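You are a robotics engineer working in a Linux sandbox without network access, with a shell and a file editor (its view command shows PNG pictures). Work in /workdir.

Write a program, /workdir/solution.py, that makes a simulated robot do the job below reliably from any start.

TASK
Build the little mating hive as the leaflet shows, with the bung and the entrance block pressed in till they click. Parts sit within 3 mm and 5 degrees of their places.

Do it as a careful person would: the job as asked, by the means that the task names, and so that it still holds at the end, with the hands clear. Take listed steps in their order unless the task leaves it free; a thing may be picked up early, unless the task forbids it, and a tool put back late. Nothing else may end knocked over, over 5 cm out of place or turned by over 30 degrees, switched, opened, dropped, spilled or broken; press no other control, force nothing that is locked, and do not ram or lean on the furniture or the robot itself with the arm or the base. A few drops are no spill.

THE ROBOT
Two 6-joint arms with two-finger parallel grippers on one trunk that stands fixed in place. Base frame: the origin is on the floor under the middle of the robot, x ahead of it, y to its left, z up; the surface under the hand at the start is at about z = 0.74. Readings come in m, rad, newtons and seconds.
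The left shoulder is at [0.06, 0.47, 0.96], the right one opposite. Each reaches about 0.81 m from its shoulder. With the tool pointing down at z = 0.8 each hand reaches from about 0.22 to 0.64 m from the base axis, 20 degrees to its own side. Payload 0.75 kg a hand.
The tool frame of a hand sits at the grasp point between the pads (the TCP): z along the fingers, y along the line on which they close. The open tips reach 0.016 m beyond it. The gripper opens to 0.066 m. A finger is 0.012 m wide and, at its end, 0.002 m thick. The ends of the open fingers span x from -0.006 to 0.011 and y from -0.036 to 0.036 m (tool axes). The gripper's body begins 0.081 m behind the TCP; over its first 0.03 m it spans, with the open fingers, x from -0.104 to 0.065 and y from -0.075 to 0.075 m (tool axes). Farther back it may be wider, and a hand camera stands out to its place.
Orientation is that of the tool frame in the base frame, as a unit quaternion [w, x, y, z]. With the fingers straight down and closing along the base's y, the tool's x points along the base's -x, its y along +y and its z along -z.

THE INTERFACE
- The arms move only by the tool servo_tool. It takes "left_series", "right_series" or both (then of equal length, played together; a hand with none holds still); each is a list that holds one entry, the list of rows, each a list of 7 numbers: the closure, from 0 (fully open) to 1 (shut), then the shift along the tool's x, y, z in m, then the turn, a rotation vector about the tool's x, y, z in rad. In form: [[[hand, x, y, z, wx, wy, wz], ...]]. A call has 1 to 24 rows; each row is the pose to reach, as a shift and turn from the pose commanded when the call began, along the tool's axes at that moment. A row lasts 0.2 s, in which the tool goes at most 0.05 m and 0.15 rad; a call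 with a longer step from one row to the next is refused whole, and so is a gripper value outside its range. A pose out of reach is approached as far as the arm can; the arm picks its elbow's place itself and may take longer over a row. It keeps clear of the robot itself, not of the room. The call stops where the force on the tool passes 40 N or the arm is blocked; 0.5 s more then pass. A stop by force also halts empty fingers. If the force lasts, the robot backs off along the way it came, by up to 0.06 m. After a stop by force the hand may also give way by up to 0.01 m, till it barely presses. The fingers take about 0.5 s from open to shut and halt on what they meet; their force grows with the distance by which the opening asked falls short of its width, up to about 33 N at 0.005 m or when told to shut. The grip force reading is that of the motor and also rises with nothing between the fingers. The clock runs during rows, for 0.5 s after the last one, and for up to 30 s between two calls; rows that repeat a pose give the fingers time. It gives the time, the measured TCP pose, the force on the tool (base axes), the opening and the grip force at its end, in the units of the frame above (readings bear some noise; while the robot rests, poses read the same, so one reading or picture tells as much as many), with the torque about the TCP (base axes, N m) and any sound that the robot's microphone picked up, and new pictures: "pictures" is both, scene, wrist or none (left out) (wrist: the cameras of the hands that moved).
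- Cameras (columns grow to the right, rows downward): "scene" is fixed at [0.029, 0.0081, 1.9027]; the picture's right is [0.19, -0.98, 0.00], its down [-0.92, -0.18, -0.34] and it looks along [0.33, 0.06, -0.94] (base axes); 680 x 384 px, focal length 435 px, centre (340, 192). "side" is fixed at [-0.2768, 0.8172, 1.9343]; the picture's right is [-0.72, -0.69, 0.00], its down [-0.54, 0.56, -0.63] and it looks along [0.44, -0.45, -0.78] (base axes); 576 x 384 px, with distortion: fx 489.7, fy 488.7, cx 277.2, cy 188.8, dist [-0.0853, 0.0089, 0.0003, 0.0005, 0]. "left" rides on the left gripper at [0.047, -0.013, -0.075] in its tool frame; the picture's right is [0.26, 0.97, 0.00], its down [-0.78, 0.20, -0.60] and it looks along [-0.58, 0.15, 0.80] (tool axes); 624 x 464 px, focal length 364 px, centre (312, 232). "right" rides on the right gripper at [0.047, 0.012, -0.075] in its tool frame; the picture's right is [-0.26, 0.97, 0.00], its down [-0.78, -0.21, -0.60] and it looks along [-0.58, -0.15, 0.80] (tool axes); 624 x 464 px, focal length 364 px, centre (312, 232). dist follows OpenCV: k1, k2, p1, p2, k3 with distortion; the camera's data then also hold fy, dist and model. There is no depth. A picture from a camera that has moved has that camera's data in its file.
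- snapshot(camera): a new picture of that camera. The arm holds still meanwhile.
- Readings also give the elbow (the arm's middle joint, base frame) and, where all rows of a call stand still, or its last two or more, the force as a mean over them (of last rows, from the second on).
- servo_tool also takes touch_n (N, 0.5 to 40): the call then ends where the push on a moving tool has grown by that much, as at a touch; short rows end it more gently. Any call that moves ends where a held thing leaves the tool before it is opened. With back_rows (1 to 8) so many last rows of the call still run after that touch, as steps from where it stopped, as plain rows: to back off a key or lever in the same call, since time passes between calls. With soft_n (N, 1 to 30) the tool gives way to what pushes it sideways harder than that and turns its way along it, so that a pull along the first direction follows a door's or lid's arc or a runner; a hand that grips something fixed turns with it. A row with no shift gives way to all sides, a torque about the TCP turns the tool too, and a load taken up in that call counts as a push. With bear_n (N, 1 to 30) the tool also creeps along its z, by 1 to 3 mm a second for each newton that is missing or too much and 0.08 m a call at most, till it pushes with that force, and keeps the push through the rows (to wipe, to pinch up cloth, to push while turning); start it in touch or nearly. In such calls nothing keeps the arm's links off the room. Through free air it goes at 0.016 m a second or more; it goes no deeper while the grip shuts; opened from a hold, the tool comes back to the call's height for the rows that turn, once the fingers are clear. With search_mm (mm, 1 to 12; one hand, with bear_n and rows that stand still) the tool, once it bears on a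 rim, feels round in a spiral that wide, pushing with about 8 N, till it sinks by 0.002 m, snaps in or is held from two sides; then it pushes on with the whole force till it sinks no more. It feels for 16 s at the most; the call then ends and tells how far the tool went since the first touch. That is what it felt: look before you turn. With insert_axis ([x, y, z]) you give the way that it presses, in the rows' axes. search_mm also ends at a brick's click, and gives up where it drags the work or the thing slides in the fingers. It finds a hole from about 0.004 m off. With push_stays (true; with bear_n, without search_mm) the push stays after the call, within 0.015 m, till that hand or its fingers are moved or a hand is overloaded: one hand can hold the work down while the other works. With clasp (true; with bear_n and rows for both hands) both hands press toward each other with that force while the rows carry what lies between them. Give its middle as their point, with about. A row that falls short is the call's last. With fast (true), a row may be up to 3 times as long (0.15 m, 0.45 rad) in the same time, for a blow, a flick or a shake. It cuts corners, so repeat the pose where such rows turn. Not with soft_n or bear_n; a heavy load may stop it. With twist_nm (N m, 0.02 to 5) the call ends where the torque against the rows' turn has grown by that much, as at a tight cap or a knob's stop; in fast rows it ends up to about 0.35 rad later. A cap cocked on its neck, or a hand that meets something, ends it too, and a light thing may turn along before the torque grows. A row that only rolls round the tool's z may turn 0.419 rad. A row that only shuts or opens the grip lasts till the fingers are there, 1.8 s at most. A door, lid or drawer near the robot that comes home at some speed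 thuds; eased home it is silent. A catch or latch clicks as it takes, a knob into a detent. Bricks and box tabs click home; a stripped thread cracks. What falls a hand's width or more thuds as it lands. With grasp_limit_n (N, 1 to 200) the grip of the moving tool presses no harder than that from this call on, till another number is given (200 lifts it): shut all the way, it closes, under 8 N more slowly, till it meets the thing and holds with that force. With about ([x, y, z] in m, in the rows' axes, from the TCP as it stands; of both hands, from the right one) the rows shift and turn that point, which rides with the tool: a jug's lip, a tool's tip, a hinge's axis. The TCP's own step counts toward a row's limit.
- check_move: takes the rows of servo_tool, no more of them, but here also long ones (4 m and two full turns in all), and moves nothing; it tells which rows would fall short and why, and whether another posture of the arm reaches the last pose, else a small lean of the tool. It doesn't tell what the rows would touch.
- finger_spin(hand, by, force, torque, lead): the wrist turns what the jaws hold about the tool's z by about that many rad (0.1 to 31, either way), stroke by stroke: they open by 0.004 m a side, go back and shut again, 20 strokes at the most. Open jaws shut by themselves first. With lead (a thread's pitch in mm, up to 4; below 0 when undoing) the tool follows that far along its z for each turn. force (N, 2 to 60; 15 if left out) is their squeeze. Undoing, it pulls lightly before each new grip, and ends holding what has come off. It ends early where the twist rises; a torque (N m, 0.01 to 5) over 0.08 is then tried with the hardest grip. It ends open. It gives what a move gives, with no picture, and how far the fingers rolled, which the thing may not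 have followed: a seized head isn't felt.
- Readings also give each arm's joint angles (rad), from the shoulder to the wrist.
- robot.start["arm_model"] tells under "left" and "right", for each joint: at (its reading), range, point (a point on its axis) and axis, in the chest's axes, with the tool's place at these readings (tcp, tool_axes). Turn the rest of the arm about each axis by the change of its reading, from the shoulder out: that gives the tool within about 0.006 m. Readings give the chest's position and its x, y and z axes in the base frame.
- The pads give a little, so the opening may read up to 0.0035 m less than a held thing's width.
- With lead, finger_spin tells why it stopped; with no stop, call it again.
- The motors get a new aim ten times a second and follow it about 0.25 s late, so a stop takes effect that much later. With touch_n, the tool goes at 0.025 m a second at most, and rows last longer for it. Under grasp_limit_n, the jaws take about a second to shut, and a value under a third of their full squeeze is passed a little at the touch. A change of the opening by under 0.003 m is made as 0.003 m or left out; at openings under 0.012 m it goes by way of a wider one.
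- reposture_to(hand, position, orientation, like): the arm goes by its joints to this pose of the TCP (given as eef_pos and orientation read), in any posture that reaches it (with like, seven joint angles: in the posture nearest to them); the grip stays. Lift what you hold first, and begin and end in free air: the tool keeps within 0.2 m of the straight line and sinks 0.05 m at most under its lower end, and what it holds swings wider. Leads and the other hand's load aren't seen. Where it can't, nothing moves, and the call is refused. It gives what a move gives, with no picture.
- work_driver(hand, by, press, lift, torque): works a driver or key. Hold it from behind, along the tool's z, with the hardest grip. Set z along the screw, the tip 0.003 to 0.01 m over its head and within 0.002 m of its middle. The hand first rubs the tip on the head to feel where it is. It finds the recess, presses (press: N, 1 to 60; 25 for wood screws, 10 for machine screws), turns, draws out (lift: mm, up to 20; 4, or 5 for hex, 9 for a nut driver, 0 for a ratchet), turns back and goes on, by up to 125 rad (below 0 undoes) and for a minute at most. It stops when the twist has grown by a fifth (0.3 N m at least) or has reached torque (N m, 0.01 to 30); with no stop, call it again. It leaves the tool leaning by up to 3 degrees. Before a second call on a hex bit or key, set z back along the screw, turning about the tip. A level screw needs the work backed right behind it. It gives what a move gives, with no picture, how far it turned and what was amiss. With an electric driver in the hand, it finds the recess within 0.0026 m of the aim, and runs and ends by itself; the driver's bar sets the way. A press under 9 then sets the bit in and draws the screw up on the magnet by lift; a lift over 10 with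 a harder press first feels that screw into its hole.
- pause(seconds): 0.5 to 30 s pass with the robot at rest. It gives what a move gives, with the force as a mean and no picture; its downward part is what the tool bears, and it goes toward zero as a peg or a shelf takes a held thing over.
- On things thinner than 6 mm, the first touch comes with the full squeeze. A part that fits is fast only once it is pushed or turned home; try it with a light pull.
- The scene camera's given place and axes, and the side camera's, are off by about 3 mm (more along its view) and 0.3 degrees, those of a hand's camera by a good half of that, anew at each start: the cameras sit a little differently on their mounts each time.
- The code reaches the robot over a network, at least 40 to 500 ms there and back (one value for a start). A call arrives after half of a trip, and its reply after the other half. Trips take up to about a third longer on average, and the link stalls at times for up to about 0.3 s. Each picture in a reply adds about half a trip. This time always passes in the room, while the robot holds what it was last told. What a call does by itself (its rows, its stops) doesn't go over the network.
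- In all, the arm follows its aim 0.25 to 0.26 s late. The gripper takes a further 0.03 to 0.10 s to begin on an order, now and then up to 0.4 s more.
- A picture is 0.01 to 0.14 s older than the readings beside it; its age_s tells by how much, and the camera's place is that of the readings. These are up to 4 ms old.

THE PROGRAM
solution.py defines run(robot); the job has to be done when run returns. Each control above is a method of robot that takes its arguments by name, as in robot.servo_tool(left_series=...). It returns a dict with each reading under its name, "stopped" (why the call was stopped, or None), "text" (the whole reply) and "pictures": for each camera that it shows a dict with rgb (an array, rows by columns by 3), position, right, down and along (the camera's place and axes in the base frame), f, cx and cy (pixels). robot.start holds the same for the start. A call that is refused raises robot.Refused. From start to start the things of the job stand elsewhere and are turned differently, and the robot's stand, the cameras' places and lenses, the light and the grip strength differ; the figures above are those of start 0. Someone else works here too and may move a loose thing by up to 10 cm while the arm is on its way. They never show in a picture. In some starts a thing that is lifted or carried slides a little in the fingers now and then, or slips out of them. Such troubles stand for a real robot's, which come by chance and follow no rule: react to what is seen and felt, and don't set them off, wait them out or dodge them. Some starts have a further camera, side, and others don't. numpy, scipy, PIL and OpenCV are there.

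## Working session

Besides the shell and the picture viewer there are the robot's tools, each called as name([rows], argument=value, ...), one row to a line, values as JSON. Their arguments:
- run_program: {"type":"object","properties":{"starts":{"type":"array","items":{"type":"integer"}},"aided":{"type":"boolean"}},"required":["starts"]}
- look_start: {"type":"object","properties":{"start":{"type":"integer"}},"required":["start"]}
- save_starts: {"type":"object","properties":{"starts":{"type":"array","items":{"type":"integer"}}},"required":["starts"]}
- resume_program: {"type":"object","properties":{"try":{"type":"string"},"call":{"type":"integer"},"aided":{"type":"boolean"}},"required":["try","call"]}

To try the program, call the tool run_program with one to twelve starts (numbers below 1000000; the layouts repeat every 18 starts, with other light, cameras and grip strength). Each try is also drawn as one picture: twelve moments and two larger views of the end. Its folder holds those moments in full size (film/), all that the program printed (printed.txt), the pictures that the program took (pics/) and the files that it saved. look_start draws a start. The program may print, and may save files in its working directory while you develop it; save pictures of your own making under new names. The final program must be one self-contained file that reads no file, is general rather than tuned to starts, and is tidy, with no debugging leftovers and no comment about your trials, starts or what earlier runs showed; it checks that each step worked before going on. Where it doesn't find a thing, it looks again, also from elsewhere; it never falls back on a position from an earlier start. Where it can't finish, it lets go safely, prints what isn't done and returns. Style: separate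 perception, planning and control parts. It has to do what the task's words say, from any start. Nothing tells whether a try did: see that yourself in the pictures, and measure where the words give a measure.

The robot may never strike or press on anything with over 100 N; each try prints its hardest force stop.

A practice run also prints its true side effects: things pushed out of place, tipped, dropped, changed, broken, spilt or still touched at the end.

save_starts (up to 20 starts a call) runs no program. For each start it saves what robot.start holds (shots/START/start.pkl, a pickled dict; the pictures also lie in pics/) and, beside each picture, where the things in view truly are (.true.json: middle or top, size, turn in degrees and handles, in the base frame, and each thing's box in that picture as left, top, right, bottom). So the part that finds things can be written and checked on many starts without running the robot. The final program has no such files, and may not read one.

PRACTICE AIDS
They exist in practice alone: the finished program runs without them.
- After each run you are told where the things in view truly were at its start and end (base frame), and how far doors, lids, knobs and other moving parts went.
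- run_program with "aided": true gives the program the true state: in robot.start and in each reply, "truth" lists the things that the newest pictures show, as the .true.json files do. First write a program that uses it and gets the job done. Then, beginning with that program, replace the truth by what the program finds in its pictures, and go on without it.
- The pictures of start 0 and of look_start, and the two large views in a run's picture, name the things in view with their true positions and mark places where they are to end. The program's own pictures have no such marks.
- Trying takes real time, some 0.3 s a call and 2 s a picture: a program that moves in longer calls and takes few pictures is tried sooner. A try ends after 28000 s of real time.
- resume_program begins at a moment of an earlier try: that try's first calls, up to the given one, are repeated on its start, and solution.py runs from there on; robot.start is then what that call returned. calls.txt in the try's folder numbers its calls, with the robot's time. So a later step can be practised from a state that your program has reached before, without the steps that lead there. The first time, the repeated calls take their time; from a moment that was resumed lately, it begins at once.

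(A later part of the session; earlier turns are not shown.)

```bash
cd /workdir; cat dev/src/62_handling.py
```

```text
class Unseen(Trouble):
    """The fingers hold a part, but the cameras cannot tell how."""


class Handling:
    """Takes parts up, passes them on and sets them down."""

    def __init__(self, rig, lookout):
        self.rig, self.world, self.lookout = rig, rig.world, lookout

    def reach(self, arm, thing, tool, opening, look):
        """Brings the open fingers round a thing, checking on it from just above."""
        back = shift(z=-0.045)
        arm.prepare(opening)
        arm.travel(arm.solve(self.world.pose(thing) @ tool @ back))
        for _ in range(3):
            look()
            off = np.linalg.norm(arm.error(self.world.pose(thing) @ tool @ back)[:3])
            if off > 0.03:
                raise Trouble(f'the {thing.name} has moved')
            if off < 0.005:
                break
            arm.straight(self.world.pose(thing) @ tool @ back)
        goal = self.world.pose(thing) @ tool
        arm.straight(goal @ shift(z=-0.03), 0.01)
        arm.settle(goal @ shift(z=-0.03), 0.0015, tries=2)
        arm.straight(goal, 0.01)
        arm.settle(goal, 0.0015, tries=2)
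        if arm.is_pressing:
            self.rig.relax([arm])
        if np.linalg.norm(arm.error(goal)[:3]) > 0.007:
            raise Trouble(f'the fingers do not get round the {thing.name}')

    def reach_down(self, arm, thing, tool):
        """Reaches for a thing that stands on the table or on another."""
        def look():
            if not self.lookout.confirm(thing, [self.rig.picture(arm.hand.name)]):
                raise Trouble(f'the {thing.name} is not under the hand')

        self.reach(arm, thing, tool, GRIPS[thing.kind].opening, look)

    @staticmethod
    def shut_on(arm, thing, width, askew=False, limit=200):
        arm.grip(0, grasp_limit_n=limit)
        thing.was_missed = not width - 0.0045 < arm.hand.opening < width + (0.016 if askew else 0.003)
        if thing.was_missed:
            raise Trouble(f'the fingers have missed the {thing.name}')
        thing.grip_width = width

    def take_hold(self, arm, thing, grip, width, askew=False, limit=200):
        """Shuts the fingers and takes the thing to be held in the given grip."""
        self.shut_on(arm, thing, width, askew, limit)
        off = to_vector(inverse(grip @ PAD) @ self.world.relative(arm.hand, thing) @ PAD) * [1, 0, 1, 0, 1, 0]
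        pad = grip @ PAD @ from_vector(off)
        self.world.put(thing, arm.hand, PAD @ inverse(pad), GRIPPED * (2 if askew else 1), pad)

    def loosen(self, thing, share):
        """Allows for a held part having moved in the fingers."""
        self.world.doubt(thing, GRIPPED * share, self.world.relative(thing.parent, thing) @ PAD)

    @staticmethod
    def has_slipped(thing):
        return thing.parent.opening < 0.0015

    def check_held(self, thing, pictures):
        """Finds how a part sits in the fingers now. Unless it is plainly as before, other poses are tried too."""
        world, hand = self.world, thing.parent
        if self.has_slipped(thing):
            raise Trouble(f'the {thing.name} has slipped from the fingers')
        held, spread = world.relative(thing, hand), GRIPPED * [3, 1, 3, 1.5, 3, 1.5]
        swung = PAD @ turn(1, np.array([0, -0.15, 0.15, -0.35, 0.35])) @ inverse(PAD) @ held
        moved = np.r_[swung, shift(*-0.009 * world.pose(hand)[2, :3]) @ swung[:3]]
        slid = slid_guesses(thing.shape, inverse(held), hand.opening)
        has_stayed = hand.opening > thing.grip_width - 0.0045

        def search(guesses, **options):
            return world.search([thing], pictures, hand, guesses, spread, inverse(held) @ PAD, **options)

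        for unanimous in (True, False)[:len(pictures)] if has_stayed else ():
            fit = functools.partial(world.fit, [thing], pictures, unanimous=unanimous)
            if fit(0.86) or search(moved, unanimous=unanimous, beating=1.2 * fit(keep=False) + 2) or fit():
                return
        if search(slid, unanimous=True):
            thing.grip_width = hand.opening + 0.001
        elif not (has_stayed and world.fit([thing], pictures, 0.6)):
            raise Unseen(f'the {thing.name} is not seen in the fingers')

    def ease_out(self, arm, thing, tool, grip):
        """Lifts a part with the hand tipped: the grip stays light till the part has swung into line."""
        at, slotted, clear = self.world.pose(thing), thing.parent is self.world['rack'], arm.pose[2, 3] + 0.026
        self.take_hold(arm, thing, grip, GRIPS[thing.kind].width, askew=True, limit=10)
        if slotted:
            pad, wrist = (grip @ PAD)[:3, 3], arm.kin.HAND + PAD[2, 3]
            foot, lean = shift(*pad[:2]), to_vector(tool @ inverse(grip)) * [0, 0, 0, 1, 1, 1]
            leaning = shift(z=0.012) @ foot @ from_vector(lean * wrist / (wrist + pad[2])) @ inverse(foot)
            arm.straight(at @ leaning @ grip, 0.003, free=False)
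        arm.lift((0.016 if slotted else 0.028) * self.world.pose(thing)[:3, 2], 0.004, 0.008)
        for _ in range(2):
            if arm.pose[2, 3] < clear - 0.003:
                arm.lift([0, 0, clear + 0.002 - arm.pose[2, 3]], step=0.008)
        arm.grip(0, grasp_limit_n=200)

    def pick(self, arm, thing, number, tool):
        """Lifts a part clear of its support, in the grip of this number."""
        world, grip = self.world, GRIPS[thing.kind].tools[number]
        self.reach_down(arm, thing, tool)
        rise = 0.03 if thing.parent is None else 0.14 if thing.parent.kind == 'floor' else 0.11
        if thing.parent is world['rack']:
            for wall in set(world.riders(thing.parent)) - {thing}:
                world.doubt(wall, JOLTED)
        if np.allclose(tool, grip):
            self.take_hold(arm, thing, grip, GRIPS[thing.kind].width)
            arm.lift([0, 0, 0.028], 0.015, 0.008)
        else:
            self.ease_out(arm, thing, tool, grip)
        arm.lift((rise - 0.028) * world.pose(thing)[:3, 2])
        self.check_held(thing, [self.rig.picture(arm.hand.name)])

    def scoop_up(self, arm, thing, number, tool, opening):
        """Lifts a part that lies anyhow, in the one of any grips that has this number."""
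        grips, name, in_hive = any_grips(thing.kind), arm.hand.name, thing.parent is self.world['floor']
        thing.scooped_at.append(self.world.pose(thing) @ tool)
        self.reach(arm, thing, tool, opening, lambda: self.world.fit([thing], [self.rig.picture(name)]))
        self.take_hold(arm, thing, grips.tools[number], grips.widths[number], askew=True)
        arm.lift([0, 0, 0.03], 0.015, 0.005)
        arm.lift([0, 0, 0.11 if in_hive else 0.09], step=0.01)
        self.loosen(thing, 2)
        self.check_held(thing, [self.rig.picture(name)])

    def let_go(self, arm, thing, support, at, spread, gap=0.012):
        """Opens the fingers, leaves the thing on its support, and draws back."""
        self.world.put(thing, support, at, spread)
        with contextlib.suppress(Stopped):
            self.rig.relax([arm])
        arm.grip(thing.grip_width + gap)
        arm.lift(-0.05 * arm.pose[:3, 2], 0.03)

    def set_down(self, arm, thing, at):
        def tool(rise):
            return shift(z=rise) @ at @ self.world.relative(arm.hand, thing)

        arm.travel(arm.solve(tool(0.035)))
        with contextlib.suppress(Unseen):
            self.check_held(thing, [self.rig.picture(arm.hand.name)])
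        with contextlib.suppress(Stopped):
            arm.straight(tool(0.008), 0.01)
            arm.straight(tool(-0.003), 0.005, free=False)
        now = self.world.pose(thing)
        self.let_go(arm, thing, None, shift(*now[:2, 3], at[2, 3]) @ turn(2, yaw_of(now)), 0.5 * LYING)

    def free_and_holding(self, thing):
        return sorted(self.rig.arms.values(), key=lambda arm: arm.hand is thing.parent)

    def hold_out(self, thing):
        """Takes a part to where the other hand can get at it, and returns the number of that hand's grip."""
        taker, giver = self.free_and_holding(thing)
        at, number = plan_meeting(self.world, thing)
        posture = giver.solve(at @ self.world.relative(giver.hand, thing))
        self.make_way(taker, giver, posture)
        giver.travel(posture)
        self.loosen(thing, 0.5)
        return number

    def pass_on(self, thing):
        """One hand gives the part that it holds to the other, which first has a good look if the grip is in doubt."""
        def look():
            self.check_held(thing, [self.rig.picture(name) for name in HANDS])

        grips, (taker, giver) = any_grips(thing.kind), self.free_and_holding(thing)
        if thing.was_missed or not is_usual_grip(self.world, thing):
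            self.hold_out(thing)
            at, thinnest = self.world.pose(thing), np.ptp(thing.shape.bounds, axis=1).argmin()
            self.lookout.view(taker, apply(at, thing.shape.corners), 0.26, 0.7, face=at[:3, thinnest])
            self.loosen(thing, 2)
            look()
        number, given = self.hold_out(thing), thing.grip_width
        self.reach(taker, thing, grips.tools[number], grips.widths[number] + 0.014, look)
        self.take_hold(taker, thing, grips.tools[number], grips.widths[number])
        self.loosen(thing, 1)
        giver.grip(given + 0.024)
        giver.lift(-0.06 * giver.pose[:3, 2], 0.03)

    def make_way(self, arm, mover, posture):
        """Draws an arm back if the other one needs its place."""
        room = Room(self.world, arm.hand)
        room.add_arm(mover.hand, posture, mover.hand.opening)
        for thing in self.world.riders(mover.hand):
            room.add(thing, mover.kin.forward(posture) @ self.world.relative(thing, mover.hand))
        if room.clearance(arm.q)[0] < 0.04:
            arm.travel(READY)

    def get_clear(self, arm):
        """Takes a hand away from whatever it was at, and notes if it has lost its part."""
        world = self.world
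        for thing in world.riders(arm.hand):
            arm.grip(0, grasp_limit_n=200)
            if self.has_slipped(thing):
                world.forget(thing)
            else:
                self.loosen(thing, 1)
                foot = apply(world.pose(thing), thing.shape.skin)[:, 2].min()
                rise = plan_rise(world, arm.hand, max(TABLE + 0.155 - foot, 0.01))
                return arm.lift([0, 0, rise + 0.001], step=0.01)
        arm.grip(arm.hand.opening + 0.01)
        room = Room(world, arm.hand)
        if room.clearance(arm.q)[0] < 0.02:
            arm.lift(plan_retreat(room, arm.pose))
```

```bash
cd /workdir/dev; cat plan_test.py; cat lay.py; sed -n '/^class Thing/,/^class World/p' src/30_perception.py | head -60; sed -n '/^class World/,/def hidden/p' src/30_perception.py
```

```text
import sys,time;sys.path.insert(0,'/workdir/dev')
from lay import *
import sol
def mk(s):
    T=true_poses(truth(s));w=World();st=pickle.load(open(f'/workdir/shots/{s}/start.pkl','rb'))
    class R: start=st
    rig=Rig(R,w)
    for h in w.hands.values():h.q=PARKED.copy()
    for k,v in T.items():w.put(w[k],None,v,LYING)
    for m,(par,at) in SLOTS.items():w.put(w[m],w[par],at,LYING)
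    P=np.concatenate([apply(w.pose(t),footprint(t.shape.bulk)) for t in w.lying()])
    p=Picture(load(sorted(glob.glob(rundir(10,s)+'/pics/*scene.png'))[-1]) if s<9 else st['pictures']['scene']);w.front_edge,w.left_edge=Survey(p,p.given).table_edges(P[:,0].min(),P[:,1].max())
    x,y=T['floor'][:2,3];w.keep_out=[np.array([(x+.175,1.2),(y-.22,y+.22),(0,1.1)])]
    return w
def plan_pick(w,h,t,c):
    p,T=picking_costs(w,h,t);k=(p+c).argmin();return (p+c)[k],k,T[k]
if __name__=='__main__':
  F=None
  for s in map(int,sys.argv[1:] or range(18)):
    t0=time.time();w=mk(s);L,Rr=w.hands['left'],w.hands['right'];log=[]
    if F is None:F=Floorplan(w)
    F.world=w
    try:
      for it in range(16):
        way,gain=F.plan();arr=gain<.45
        if arr: way=w.pose(w['floor'])[None]
        iw=[t for t in F.movable() if is_in_way(w,t,way,0 if arr else .014) or not arr and is_awkward(w,t,way[-1])]
        if iw: t=iw[0];h,g,tool,at=plan_parking(w,t,way);t.local=at;log.append(h.name[0]+':'+t.name[:2])
        elif arr: break
        else: g,ps=plan_stroke(w,way);w['floor'].local=ps[-1];log.append('d%d'%len(ps))
      fl=w.pose(w['floor']);log.append('st %.2f %.2f %.0f w%.1f c%.1f |'%(*fl[:2,3],np.degrees(yaw_of(fl)),F.work_cost(fl),F.crowding(fl)[1]))
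      for n,k,pl in LEAFLET:
        t=w[n];fit=fitting_costs(L.kin,t,fl);aw=is_awkward(w,t,fl)
        if k in('excluder','frame','roof') and aw:
            C,Ps=meeting_costs(w,t,slice(None));c,i,tool=plan_pick(w,Rr,t,C.min((1,2))+GRIPS[k].costs*.3);j=C[i].min(1).argmin();g=GRIPS[k].tools[j]
            ln=lambda g:'%.0f/%.0f'%(np.degrees(np.arccos(-g[2,2])),1e3*np.abs((g@PAD)[:2,3]).max())
            if n in('roof','excluder','frame 4') or c>3.5:log.append('%s %.1f R%s L%s'%(n[:2],c,ln(tool),ln(g)))
        else:
            c,j,tool=plan_pick(w,L,t,fit);tl=np.degrees(to_vector(inverse(GRIPS[k].tools[j])@tool)[3]);(c>2 or aw or k in ('frame','roof')) and log.append('%s%s %.1f%s'%(n[:2],'!'*aw,c,' t%.0f'%tl if abs(tl)>1 else ''))
        w.put(t,w['floor'],pl,LYING)
    except (Trouble,IndexError) as e: log.append(repr(e))
    print(s,*log,'%.0fs'%(time.time()-t0))
from viz import *
from truth import truth
def true_poses(T):
    """truth list -> dict name: pose (own frames)"""
    o={}
    g=lambda n:[t for t in T if t['name']==n]
    P=lambda t:on_table(t['centre'][0],t['centre'][1],np.radians(t['yaw']))
    for t in g('hive floor'):o['floor']=P(t)@mm(0,15)
    for t in g('comb holder'):o['holder']=P(t)
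    for t in g('green feeder'):o['feeder']=P(t)
    for t in g('crown board'):o['crown']=P(t)
    for t in g('red hive roof'):o['roof']=P(t)
    for t in g('feed hole bung'):o['bung']=P(t)
    for t in g('red entrance block'):o['block']=P(t)@mm(0,3.5)
    for t in g('yellow front wall'):o['rack']=P(t)@mm(0,-4)
    return o
def scenes():
    for s in range(9): yield f'p{s}',load(sorted(glob.glob(rundir(10,s)+'/pics/*scene.png'))[-1]),true_poses(truth(s))
    for s in list(range(18))+[22,25,40,43]: yield f's{s}',load(f'/workdir/shots/{s}/pics/000_scene.png'),true_poses(truth(s%18))
class Thing:
    """A part or stand. It rests on the table (parent None), on a thing, or in a hand."""

    def __init__(self, name, kind, states):
        self.name, self.kind, self.shape, self.states = name, kind, SHAPES[kind], states
        self.parent = self.local = self.last_seen = self.grip_width = None
        self.clicked = self.was_missed = False
        self.watched_from, self.scooped_at = [], []


class Hand:
    """An arm as the cameras know it.

    Its true joint angles are the readings plus a lasting offset and a part
    that drifts with the posture; its camera sits slightly off its mount.
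    """

    def __init__(self, name, offset, drift, mount):
        self.name, self.kin = name, Kinematics(name)
        self.offset, self.drift, self.mount = offset, drift, mount
        self.q = self.q_seen = self.force = self.camera = None
        self.opening, self.lens = FULL_OPENING, None

    def hides(self, eye, rays, opening):
        """Which rays from a point in the tool frame pass through the gripper."""
        boxes = HAND_BOXES[((eye < HAND_BOXES[..., 0]) | (eye > HAND_BOXES[..., 1])).any(1)]
        hidden = crosses_boxes(eye, rays, boxes + [-0.002, 0.002])
        for mirror in ([1, 1, 1], [1, -1, 1]):
            start = eye * mirror - [0, opening / 2, 0]
            hidden |= crosses_hull(start, rays * mirror, FINGER_WEDGE)
            hidden |= crosses_boxes(start, rays * mirror, FINGER_ROOT)
        return hidden

    def sees(self, points, opening):
        """Which points, given in the tool frame, the hand's own camera has in its picture."""
        pixels, seen = self.lens.project(self.camera, points)
        inside = ((pixels > 20) & (pixels < self.lens.size - 20)).all(-1) & (seen[..., 2] > 0)
        return inside & ~self.hides(self.camera[:3, 3], points - self.camera[:3, 3], opening)


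class Lens:
    def __init__(self, data):
        self.focal, self.centre = data['f'], np.array([data['cx'], data['cy']]) - 0.5
        self.size = np.array(data['rgb'].shape[1::-1])

    def project(self, camera, points):
        """The pixels of some points, and the points in the camera's frame."""
        seen = apply(inverse(camera), points)
        return seen[..., :2] / np.maximum(seen[..., 2:], 1e-3) * self.focal + self.centre, seen


class Picture(Lens):
    def __init__(self, data, hand=None):
        super().__init__(data)
        self.hand, self.rgb = hand, data['rgb']
        axes = Rotation.from_matrix(np.array([data['right'], data['down'], data['along']]).T)
        self.given = pose(axes.as_matrix(), data['position'])
        image = cv2.GaussianBlur(self.rgb.astype('f4'), (0, 0), 0.6)
        self.image = 2 * image - image.mean(2, keepdims=True)

class World:
    """One Kalman filter over the poses of all things and the errors of both arms."""

    TOOL_ERROR = np.array([0.005, 0.006, 0.003, 0.055, 0.055, 0.07])
    DRIFT = np.array([0.002, 0.003, 0.004, 0.004, 0.005, 0.004])
    MOUNT = np.array([0.0015, 0.0015, 0.002, 0.003, 0.003, 0.003])

    def __init__(self):
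        blocks = (slice(k, k + 6) for k in itertools.count(0, 6))
        self.things = {name: Thing(name, KINDS.get(name, name), next(blocks))
                       for name in ('floor', 'rack', 'holder', *KINDS)}
        self.hands = {name: Hand(name, *itertools.islice(blocks, 3)) for name in HANDS}
        self.x = np.zeros(next(blocks).start)
        self.P = np.zeros((len(self.x), len(self.x)))
        self.random = np.random.default_rng(0)
        self.keep_out, self.front_edge, self.left_edge = [], 0.2, 0.68
        for hand in self.hands.values():
            self.P[hand.drift, hand.drift] = np.diag(self.DRIFT ** 2)
            self.P[hand.mount, hand.mount] = np.diag(self.MOUNT ** 2)
            self.mistrust(hand, 1)

    def __getitem__(self, name):
        return self.things[name]

    def other(self, hand):
        return self.hands[HANDS[1 - HANDS.index(hand.name)]]

    def known(self):
        return [thing for thing in self.things.values() if thing.local is not None]

    def lying(self):
        return [thing for thing in self.known() if thing.parent is None]

    def riders(self, body):
        """Everything that rests on a thing or is held in a hand."""
        near = [thing for thing in self.known() if thing.parent is body]
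        return near + [rider for thing in near for rider in self.riders(thing)]

    @staticmethod
    def base(thing):
        """The thing that carries a thing, or the thing itself."""
        return thing.parent if isinstance(thing.parent, Thing) else thing

    def correction(self, hand, x=None):
        x = self.x if x is None else x
        return x[hand.offset] + x[hand.drift]

    def joints(self, hand, x=None):
        return hand.q + self.correction(hand, x)

    def pose(self, body, x=None):
        x = self.x if x is None else x
        if body is None:
            return np.eye(4)
        if isinstance(body, Hand):
            return body.kin.forward(self.joints(body, x))
        return self.pose(body.parent, x) @ body.local @ from_vector(x[body.states])

    def relative(self, body, frame):
        return inverse(self.pose(frame)) @ self.pose(body)

    def is_toppled(self, thing):
        """Whether a thing lies or leans, or has come to rest on another that is not meant to carry it."""
        at = self.pose(thing)
        return at[2, 2] < 0.97 or thing.parent is None and at[2, 3] + thing.shape.bounds[2, 0] > TABLE + 0.004

    def camera(self, picture, x=None):
        x, hand = self.x if x is None else x, picture.hand
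        if hand is None:
            return picture.given
        return self.pose(hand, x) @ hand.camera @ from_vector(x[hand.mount])

    def put(self, thing, parent, local, spread, about=np.eye(4)):
        """Starts afresh on a thing's pose; the spread is meant in its frame `about`."""
        thing.parent, thing.local = parent, local
        self.x[thing.states] = self.P[thing.states] = self.P[:, thing.states] = 0
        self.doubt(thing, spread, about)

    def forget(self, thing):
        if thing.local is not None and self.base(thing).local is not None:
            thing.last_seen = self.pose(thing)
        thing.parent = thing.local = None

    def doubt(self, thing, spread, about=np.eye(4)):
        root = adjoint(about) * spread
        self.P[thing.states, thing.states] += root @ root.T

    def mistrust(self, hand, share):
        """Allows for joint offsets of the kind that turn the tool more than they shift it."""
        working = hand.kin.inverse(shift(0.4, -0.17 * hand.kin.sign, 0.85) @ DOWN)
        root = np.c_[np.linalg.inv(hand.kin.jacobian(working)) * self.TOOL_ERROR, 0.006 * np.eye(6)]
        self.P[hand.offset, hand.offset] += share ** 2 * root @ root.T

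    def age(self, hand):
        """Lets the drifting part of an arm's error change with the way it has gone."""
        if hand.q_seen is not None:
            keep = np.exp(-np.linalg.norm(hand.q - hand.q_seen) / 2)
            self.x[hand.drift] *= keep
            self.P[hand.drift] *= keep
            self.P[:, hand.drift] *= keep
            self.P[hand.drift, hand.drift] += np.diag((1 - keep ** 2) * self.DRIFT ** 2 + 0.0004 ** 2)
        hand.q_seen = hand.q

    def _motion(self, body, x):
        """How each state moves a body: a 6 x N matrix of small motions in the base frame."""
        if isinstance(body, Thing):
            motion = self._motion(body.parent, x)
            motion[:, body.states] = adjoint(self.pose(body, x))
            return motion
        motion = np.zeros((6, len(x)))
        if body is not None:
            jacobian = body.kin.jacobian(self.joints(body, x), np.zeros(3))
            motion[:, body.offset] = motion[:, body.drift] = jacobian
        return motion

    def hidden(self, eye, points, x):
```

```bash
cd /workdir/dev; grep -n "class .*Trouble\|class Trouble" -A2 src/*.py; grep -n "plan_parking\|plan_setting_down\|park_part\|movable()" src/*.py hooks.py; cat hooks.py | head -120
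```

```text
src/40_planning.py:3:class Trouble(Exception):
src/40_planning.py-4-    """A step didn't go as planned; it may be tried again."""
src/40_planning.py-5-
--
src/50_control.py:3:class Stopped(Trouble):
src/50_control.py-4-    """The robot ended a move early."""
src/50_control.py-5-
--
src/62_handling.py:1:class Unseen(Trouble):
src/62_handling.py-2-    """The fingers hold a part, but the cameras cannot tell how."""
src/62_handling.py-3-
src/45_plans.py:253:        for thing in self.movable():
src/45_plans.py:321:def plan_setting_down(world, thing):
src/45_plans.py:331:def plan_parking(world, thing, way):
src/66_job.py:27:    def park_part(self, thing, way):
src/66_job.py:29:        arm = self.rig.arms[plan_parking(self.world, thing, way)[0].name]
src/66_job.py:31:        hand, number, tool, at = plan_parking(self.world, thing, way)
src/66_job.py:43:            self.handling.set_down(self.rig.arms[thing.parent.name], thing, plan_setting_down(world, thing))
src/66_job.py:92:            in_way = [thing for thing in self.plan.movable() if is_in_way(world, thing, way, 0 if arrived else 0.014)
src/66_job.py:95:                self.park_part(in_way[0], way)
src/66_job.py:108:            if thing in self.plan.movable() and is_awkward(world, thing, station):
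src/66_job.py:109:                self.park_part(thing, station[None])
hooks.py:104:traced(Handling, 'pick', 'set_down', 'pass_on', 'scoop_up'); traced(Job, 'rescue', 'park_part', 'drag', 'build', 'recover', 'bring_floor'); traced(Lookout, 'check_roll', 'sight', 'hunt', 'find_fallen', 'find_tumbled', 'calibrate')
# ---------------------------------------------------------------- dev hooks
import sys, types, pickle, io, base64, traceback, time, zlib
np.set_printoptions(suppress=True, linewidth=200, precision=1)
_m = types.ModuleType('sol'); sys.modules['sol'] = _m
for _k, _v in list(globals().items()):
    if isinstance(_v, type) and _v.__module__ == World.__module__ and _k != 'World': _v.__module__ = 'sol'; setattr(_m, _k, _v)
World.__module__ = 'sol'; _m.World = World
D = types.SimpleNamespace(n=0, t=0, log=open('log.txt', 'w'), rec=[], job=None, depth=0, report='', quiet=False)
def log(*a): print('%d %.0fs' % (D.n, D.t), ' ' * D.depth, *a, file=D.log, flush=True)
class Spy:
    def __init__(s, robot): s.r = robot; s.start = robot.start; s.Refused = robot.Refused
    def __getattr__(s, name):
        def call(**k):
            D.n += 1
            r = getattr(s.r, name)(**k); D.t = r.get('time', D.t)
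            if name != 'snapshot':
                rec = {a: b for a, b in r.items() if a not in ('pictures', 'truth', 'text')}; rec['n'] = D.n; rec['opts'] = {a: b for a, b in k.items() if 'series' not in a}
                rec['moved'] = [h for h in HANDS if h + '_series' in k]; D.rec.append(rec)
                extra = [l for l in r['text'].split('\n') if not l.startswith(('time', 'left_', 'right_', 'chest', 'truth'))]
                extra = [l for l in extra if l.strip() and 'joints allow' not in l and 'stops so far' not in l]
                if r['stopped'] or extra: log('!!', extra, *[(h, r[h + '_eef_pos'], r[h + '_ft_force'], r[h + '_width']) for h in rec['moved'] if r['stopped']])
            return r
        return call
_play = Rig.play
def play(s, aims, **o):
    try: _play(s, aims, **o)
    finally:
        for h, a in s.arms.items(): D.rec[-1][h + '_aim'] = a.aim.copy(); D.rec[-1][h + '_q'] = a.hand.q.copy(); D.rec[-1][h + '_side'] = a.side.copy(); D.rec[-1][h + '_lag'] = a.lag.copy()
Rig.play = play
def overlay(w, pic, things):
    im = np.clip(pic.rgb * 1.2, 0, 255).astype('u1'); C = w.camera(pic)
    for t in things:
        m, h, o = w.outline(t, pic, w.x)
        for a, b in zip(pic.project(C, m - h * .6)[0], pic.project(C, m + h * .6)[0]): cv2.line(im, tuple((a * 16).astype(int)), tuple((b * 16).astype(int)), (0, 255, 255), 1, cv2.LINE_AA, 4)
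    return im[..., ::-1]
_picture = Rig.picture
def picture(s, camera, data=None):
    p = _picture(s, camera, data); p.n = D.n; return p
Rig.picture = picture
_conv = World._convinces
def conv(w, things, m, needed):
    hits, weight, number, step = m.hits, m.trace.weight, m.trace.number, m.step
    D.report = f'{hits @ weight / weight.sum():.2f} chi {step @ step:.0f}/{len(step)} ' + ' '.join(f'{things[k].name[:2]}{m.share(number == k, 0):.2f}x{(number == k).sum()}' for k in np.unique(number) if (number == k).sum() > 15 or k == 0)
    if len(m.trace.pictures) > 1: D.report += ' |' + ''.join(f' {m.share(m.trace.shot == k, 0):.2f}x{(m.trace.shot == k).sum()}' for k in range(2))
    return _conv(w, things, m, needed)
World._convinces = conv
_fit = World.fit
def fit(w, things, pictures, *a, **k):
    D.report = 'unseen'; m = _fit(w, things, pictures, *a, **k)
    if D.report == 'told': return m
    log(('s-' if D.quiet else '') + ('fit' if m else 'FAIL'), things[0].name, [p.n for p in pictures], D.report, '=%.0f' % m if D.quiet else '')
    D.report = 'told'
    for p in pictures:
        if not D.quiet and (m or getattr(p, 'drawn', 0) == 0):
            p.drawn = 1; cv2.imwrite('o%04d.jpg' % p.n, overlay(w, p, w.known()), [1, 85])
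            if not m and p is pictures[0]: open('w%04d.pkl' % p.n, 'wb').write(dumps(w))
    return m
World.fit = fit
_search = World.search
def search(w, things, pictures, *a, **k):
    D.quiet = True
    try: m = _search(w, things, pictures, *a, **k)
    finally: D.quiet = False
    for p in pictures:
        if m: cv2.imwrite('o%04d.jpg' % p.n, overlay(w, p, w.known()), [1, 85])
    return m
World.search = search
_trials = World.trial
def trials(w, *a, **k):
    q = getattr(D, 'quiet', False); D.quiet = True
    try: r = _trials(w, *a, **k)
    finally: D.quiet = q
    if not q: log('TRIAL %.1f' % r[0])
    return r
World.trial = trials
def where(T): return '%.0f %.0f %.0f' % (*T[:2, 3] * 1e3, np.degrees(yaw_of(T))) if T is not None else None
_detect = Lookout.detect
def detect(s, survey, thing, around=None, *a, **k):
    r = _detect(s, survey, thing, around, *a, **k); d = around is not None and r[1] is not None and np.linalg.norm((r[1] - around)[:2, 3]) * 1e3
    D.dets = getattr(D, 'dets', []) + ['%s %.2f %s' % (thing.name, r[0], '~%.0f/%.0f' % (d, np.degrees(wrap(yaw_of(r[1]) - yaw_of(around)))) if d and d < 15 else '@' + str(where(r[1])))]
    if not getattr(D, 'batch', 0): log('det', *D.dets); D.dets = []
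    return r
Lookout.detect = detect
_glance = Lookout.glance
def glance(s):
    D.batch = 1; old = {t: s.world.pose(t) for t in s.world.lying()}
    try: _glance(s)
    finally: D.batch = 0; log('glance', ', '.join(getattr(D, 'dets', []))); D.dets = []
    for t, T in old.items():
        if not np.allclose(T, s.world.pose(t)): log('!! MOVED', t.name, where(T), '->', where(s.world.pose(t)))
Lookout.glance = glance
def traced(cls, *names):
    for name in names:
        def wrap_(f, name=name):
            def g(s, *a, **k):
                log(name, *[getattr(x, 'name', None) or x.hand.name for x in a if isinstance(x, (Thing, Arm))], *[x for x in a if isinstance(x, (str, float))]); D.depth += 1
                try: return f(s, *a, **k)
                except Trouble as e:
                    if not getattr(e, 'told', 0): e.told = 1; log('TROUBLE in', name, e)
                    raise
                finally: D.depth -= 1
            return g
        setattr(cls, name, wrap_(getattr(cls, name)))
traced(Handling, 'pick', 'set_down', 'pass_on', 'scoop_up'); traced(Job, 'rescue', 'park_part', 'drag', 'build', 'recover', 'bring_floor'); traced(Lookout, 'check_roll', 'sight', 'hunt', 'find_fallen', 'find_tumbled', 'calibrate')
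_close = Handling.take_hold
def take_hold(s, arm, thing, grip, *a, **k):
    e = to_vector(inverse(grip @ PAD) @ s.world.relative(arm.hand, thing) @ PAD) * 1e3
    try: _close(s, arm, thing, grip, *a, **k)
    finally: log('close err', e, 'lean %.0f' % np.degrees(np.arccos(-grip[2, 2])), 'pad', (grip @ PAD)[:3, 3] * 1e3, 'q', (arm.q * 100).round().astype(int), 'width %.1f' % (arm.hand.opening * 1e3))
Handling.take_hold = take_hold
_held = Handling.check_held
def check_held(s, thing, pictures):
    a = s.world.relative(thing, thing.parent); _held(s, thing, pictures); b = s.world.relative(thing, thing.parent)
    v = to_vector(inverse(PAD) @ b @ inverse(a) @ PAD) * 1e3
    if max(np.linalg.norm(v[:3]), np.linalg.norm(v[3:]) / 20) > 1: log('held moved', v, 'w %.1f' % (thing.parent.opening * 1e3))
Handling.check_held = check_held
_look = Fitting.look
def look(s, *a, **k):
    r = _look(s, *a, **k); log('offset', s.offset() * 1e3); return r
Fitting.look = look
```

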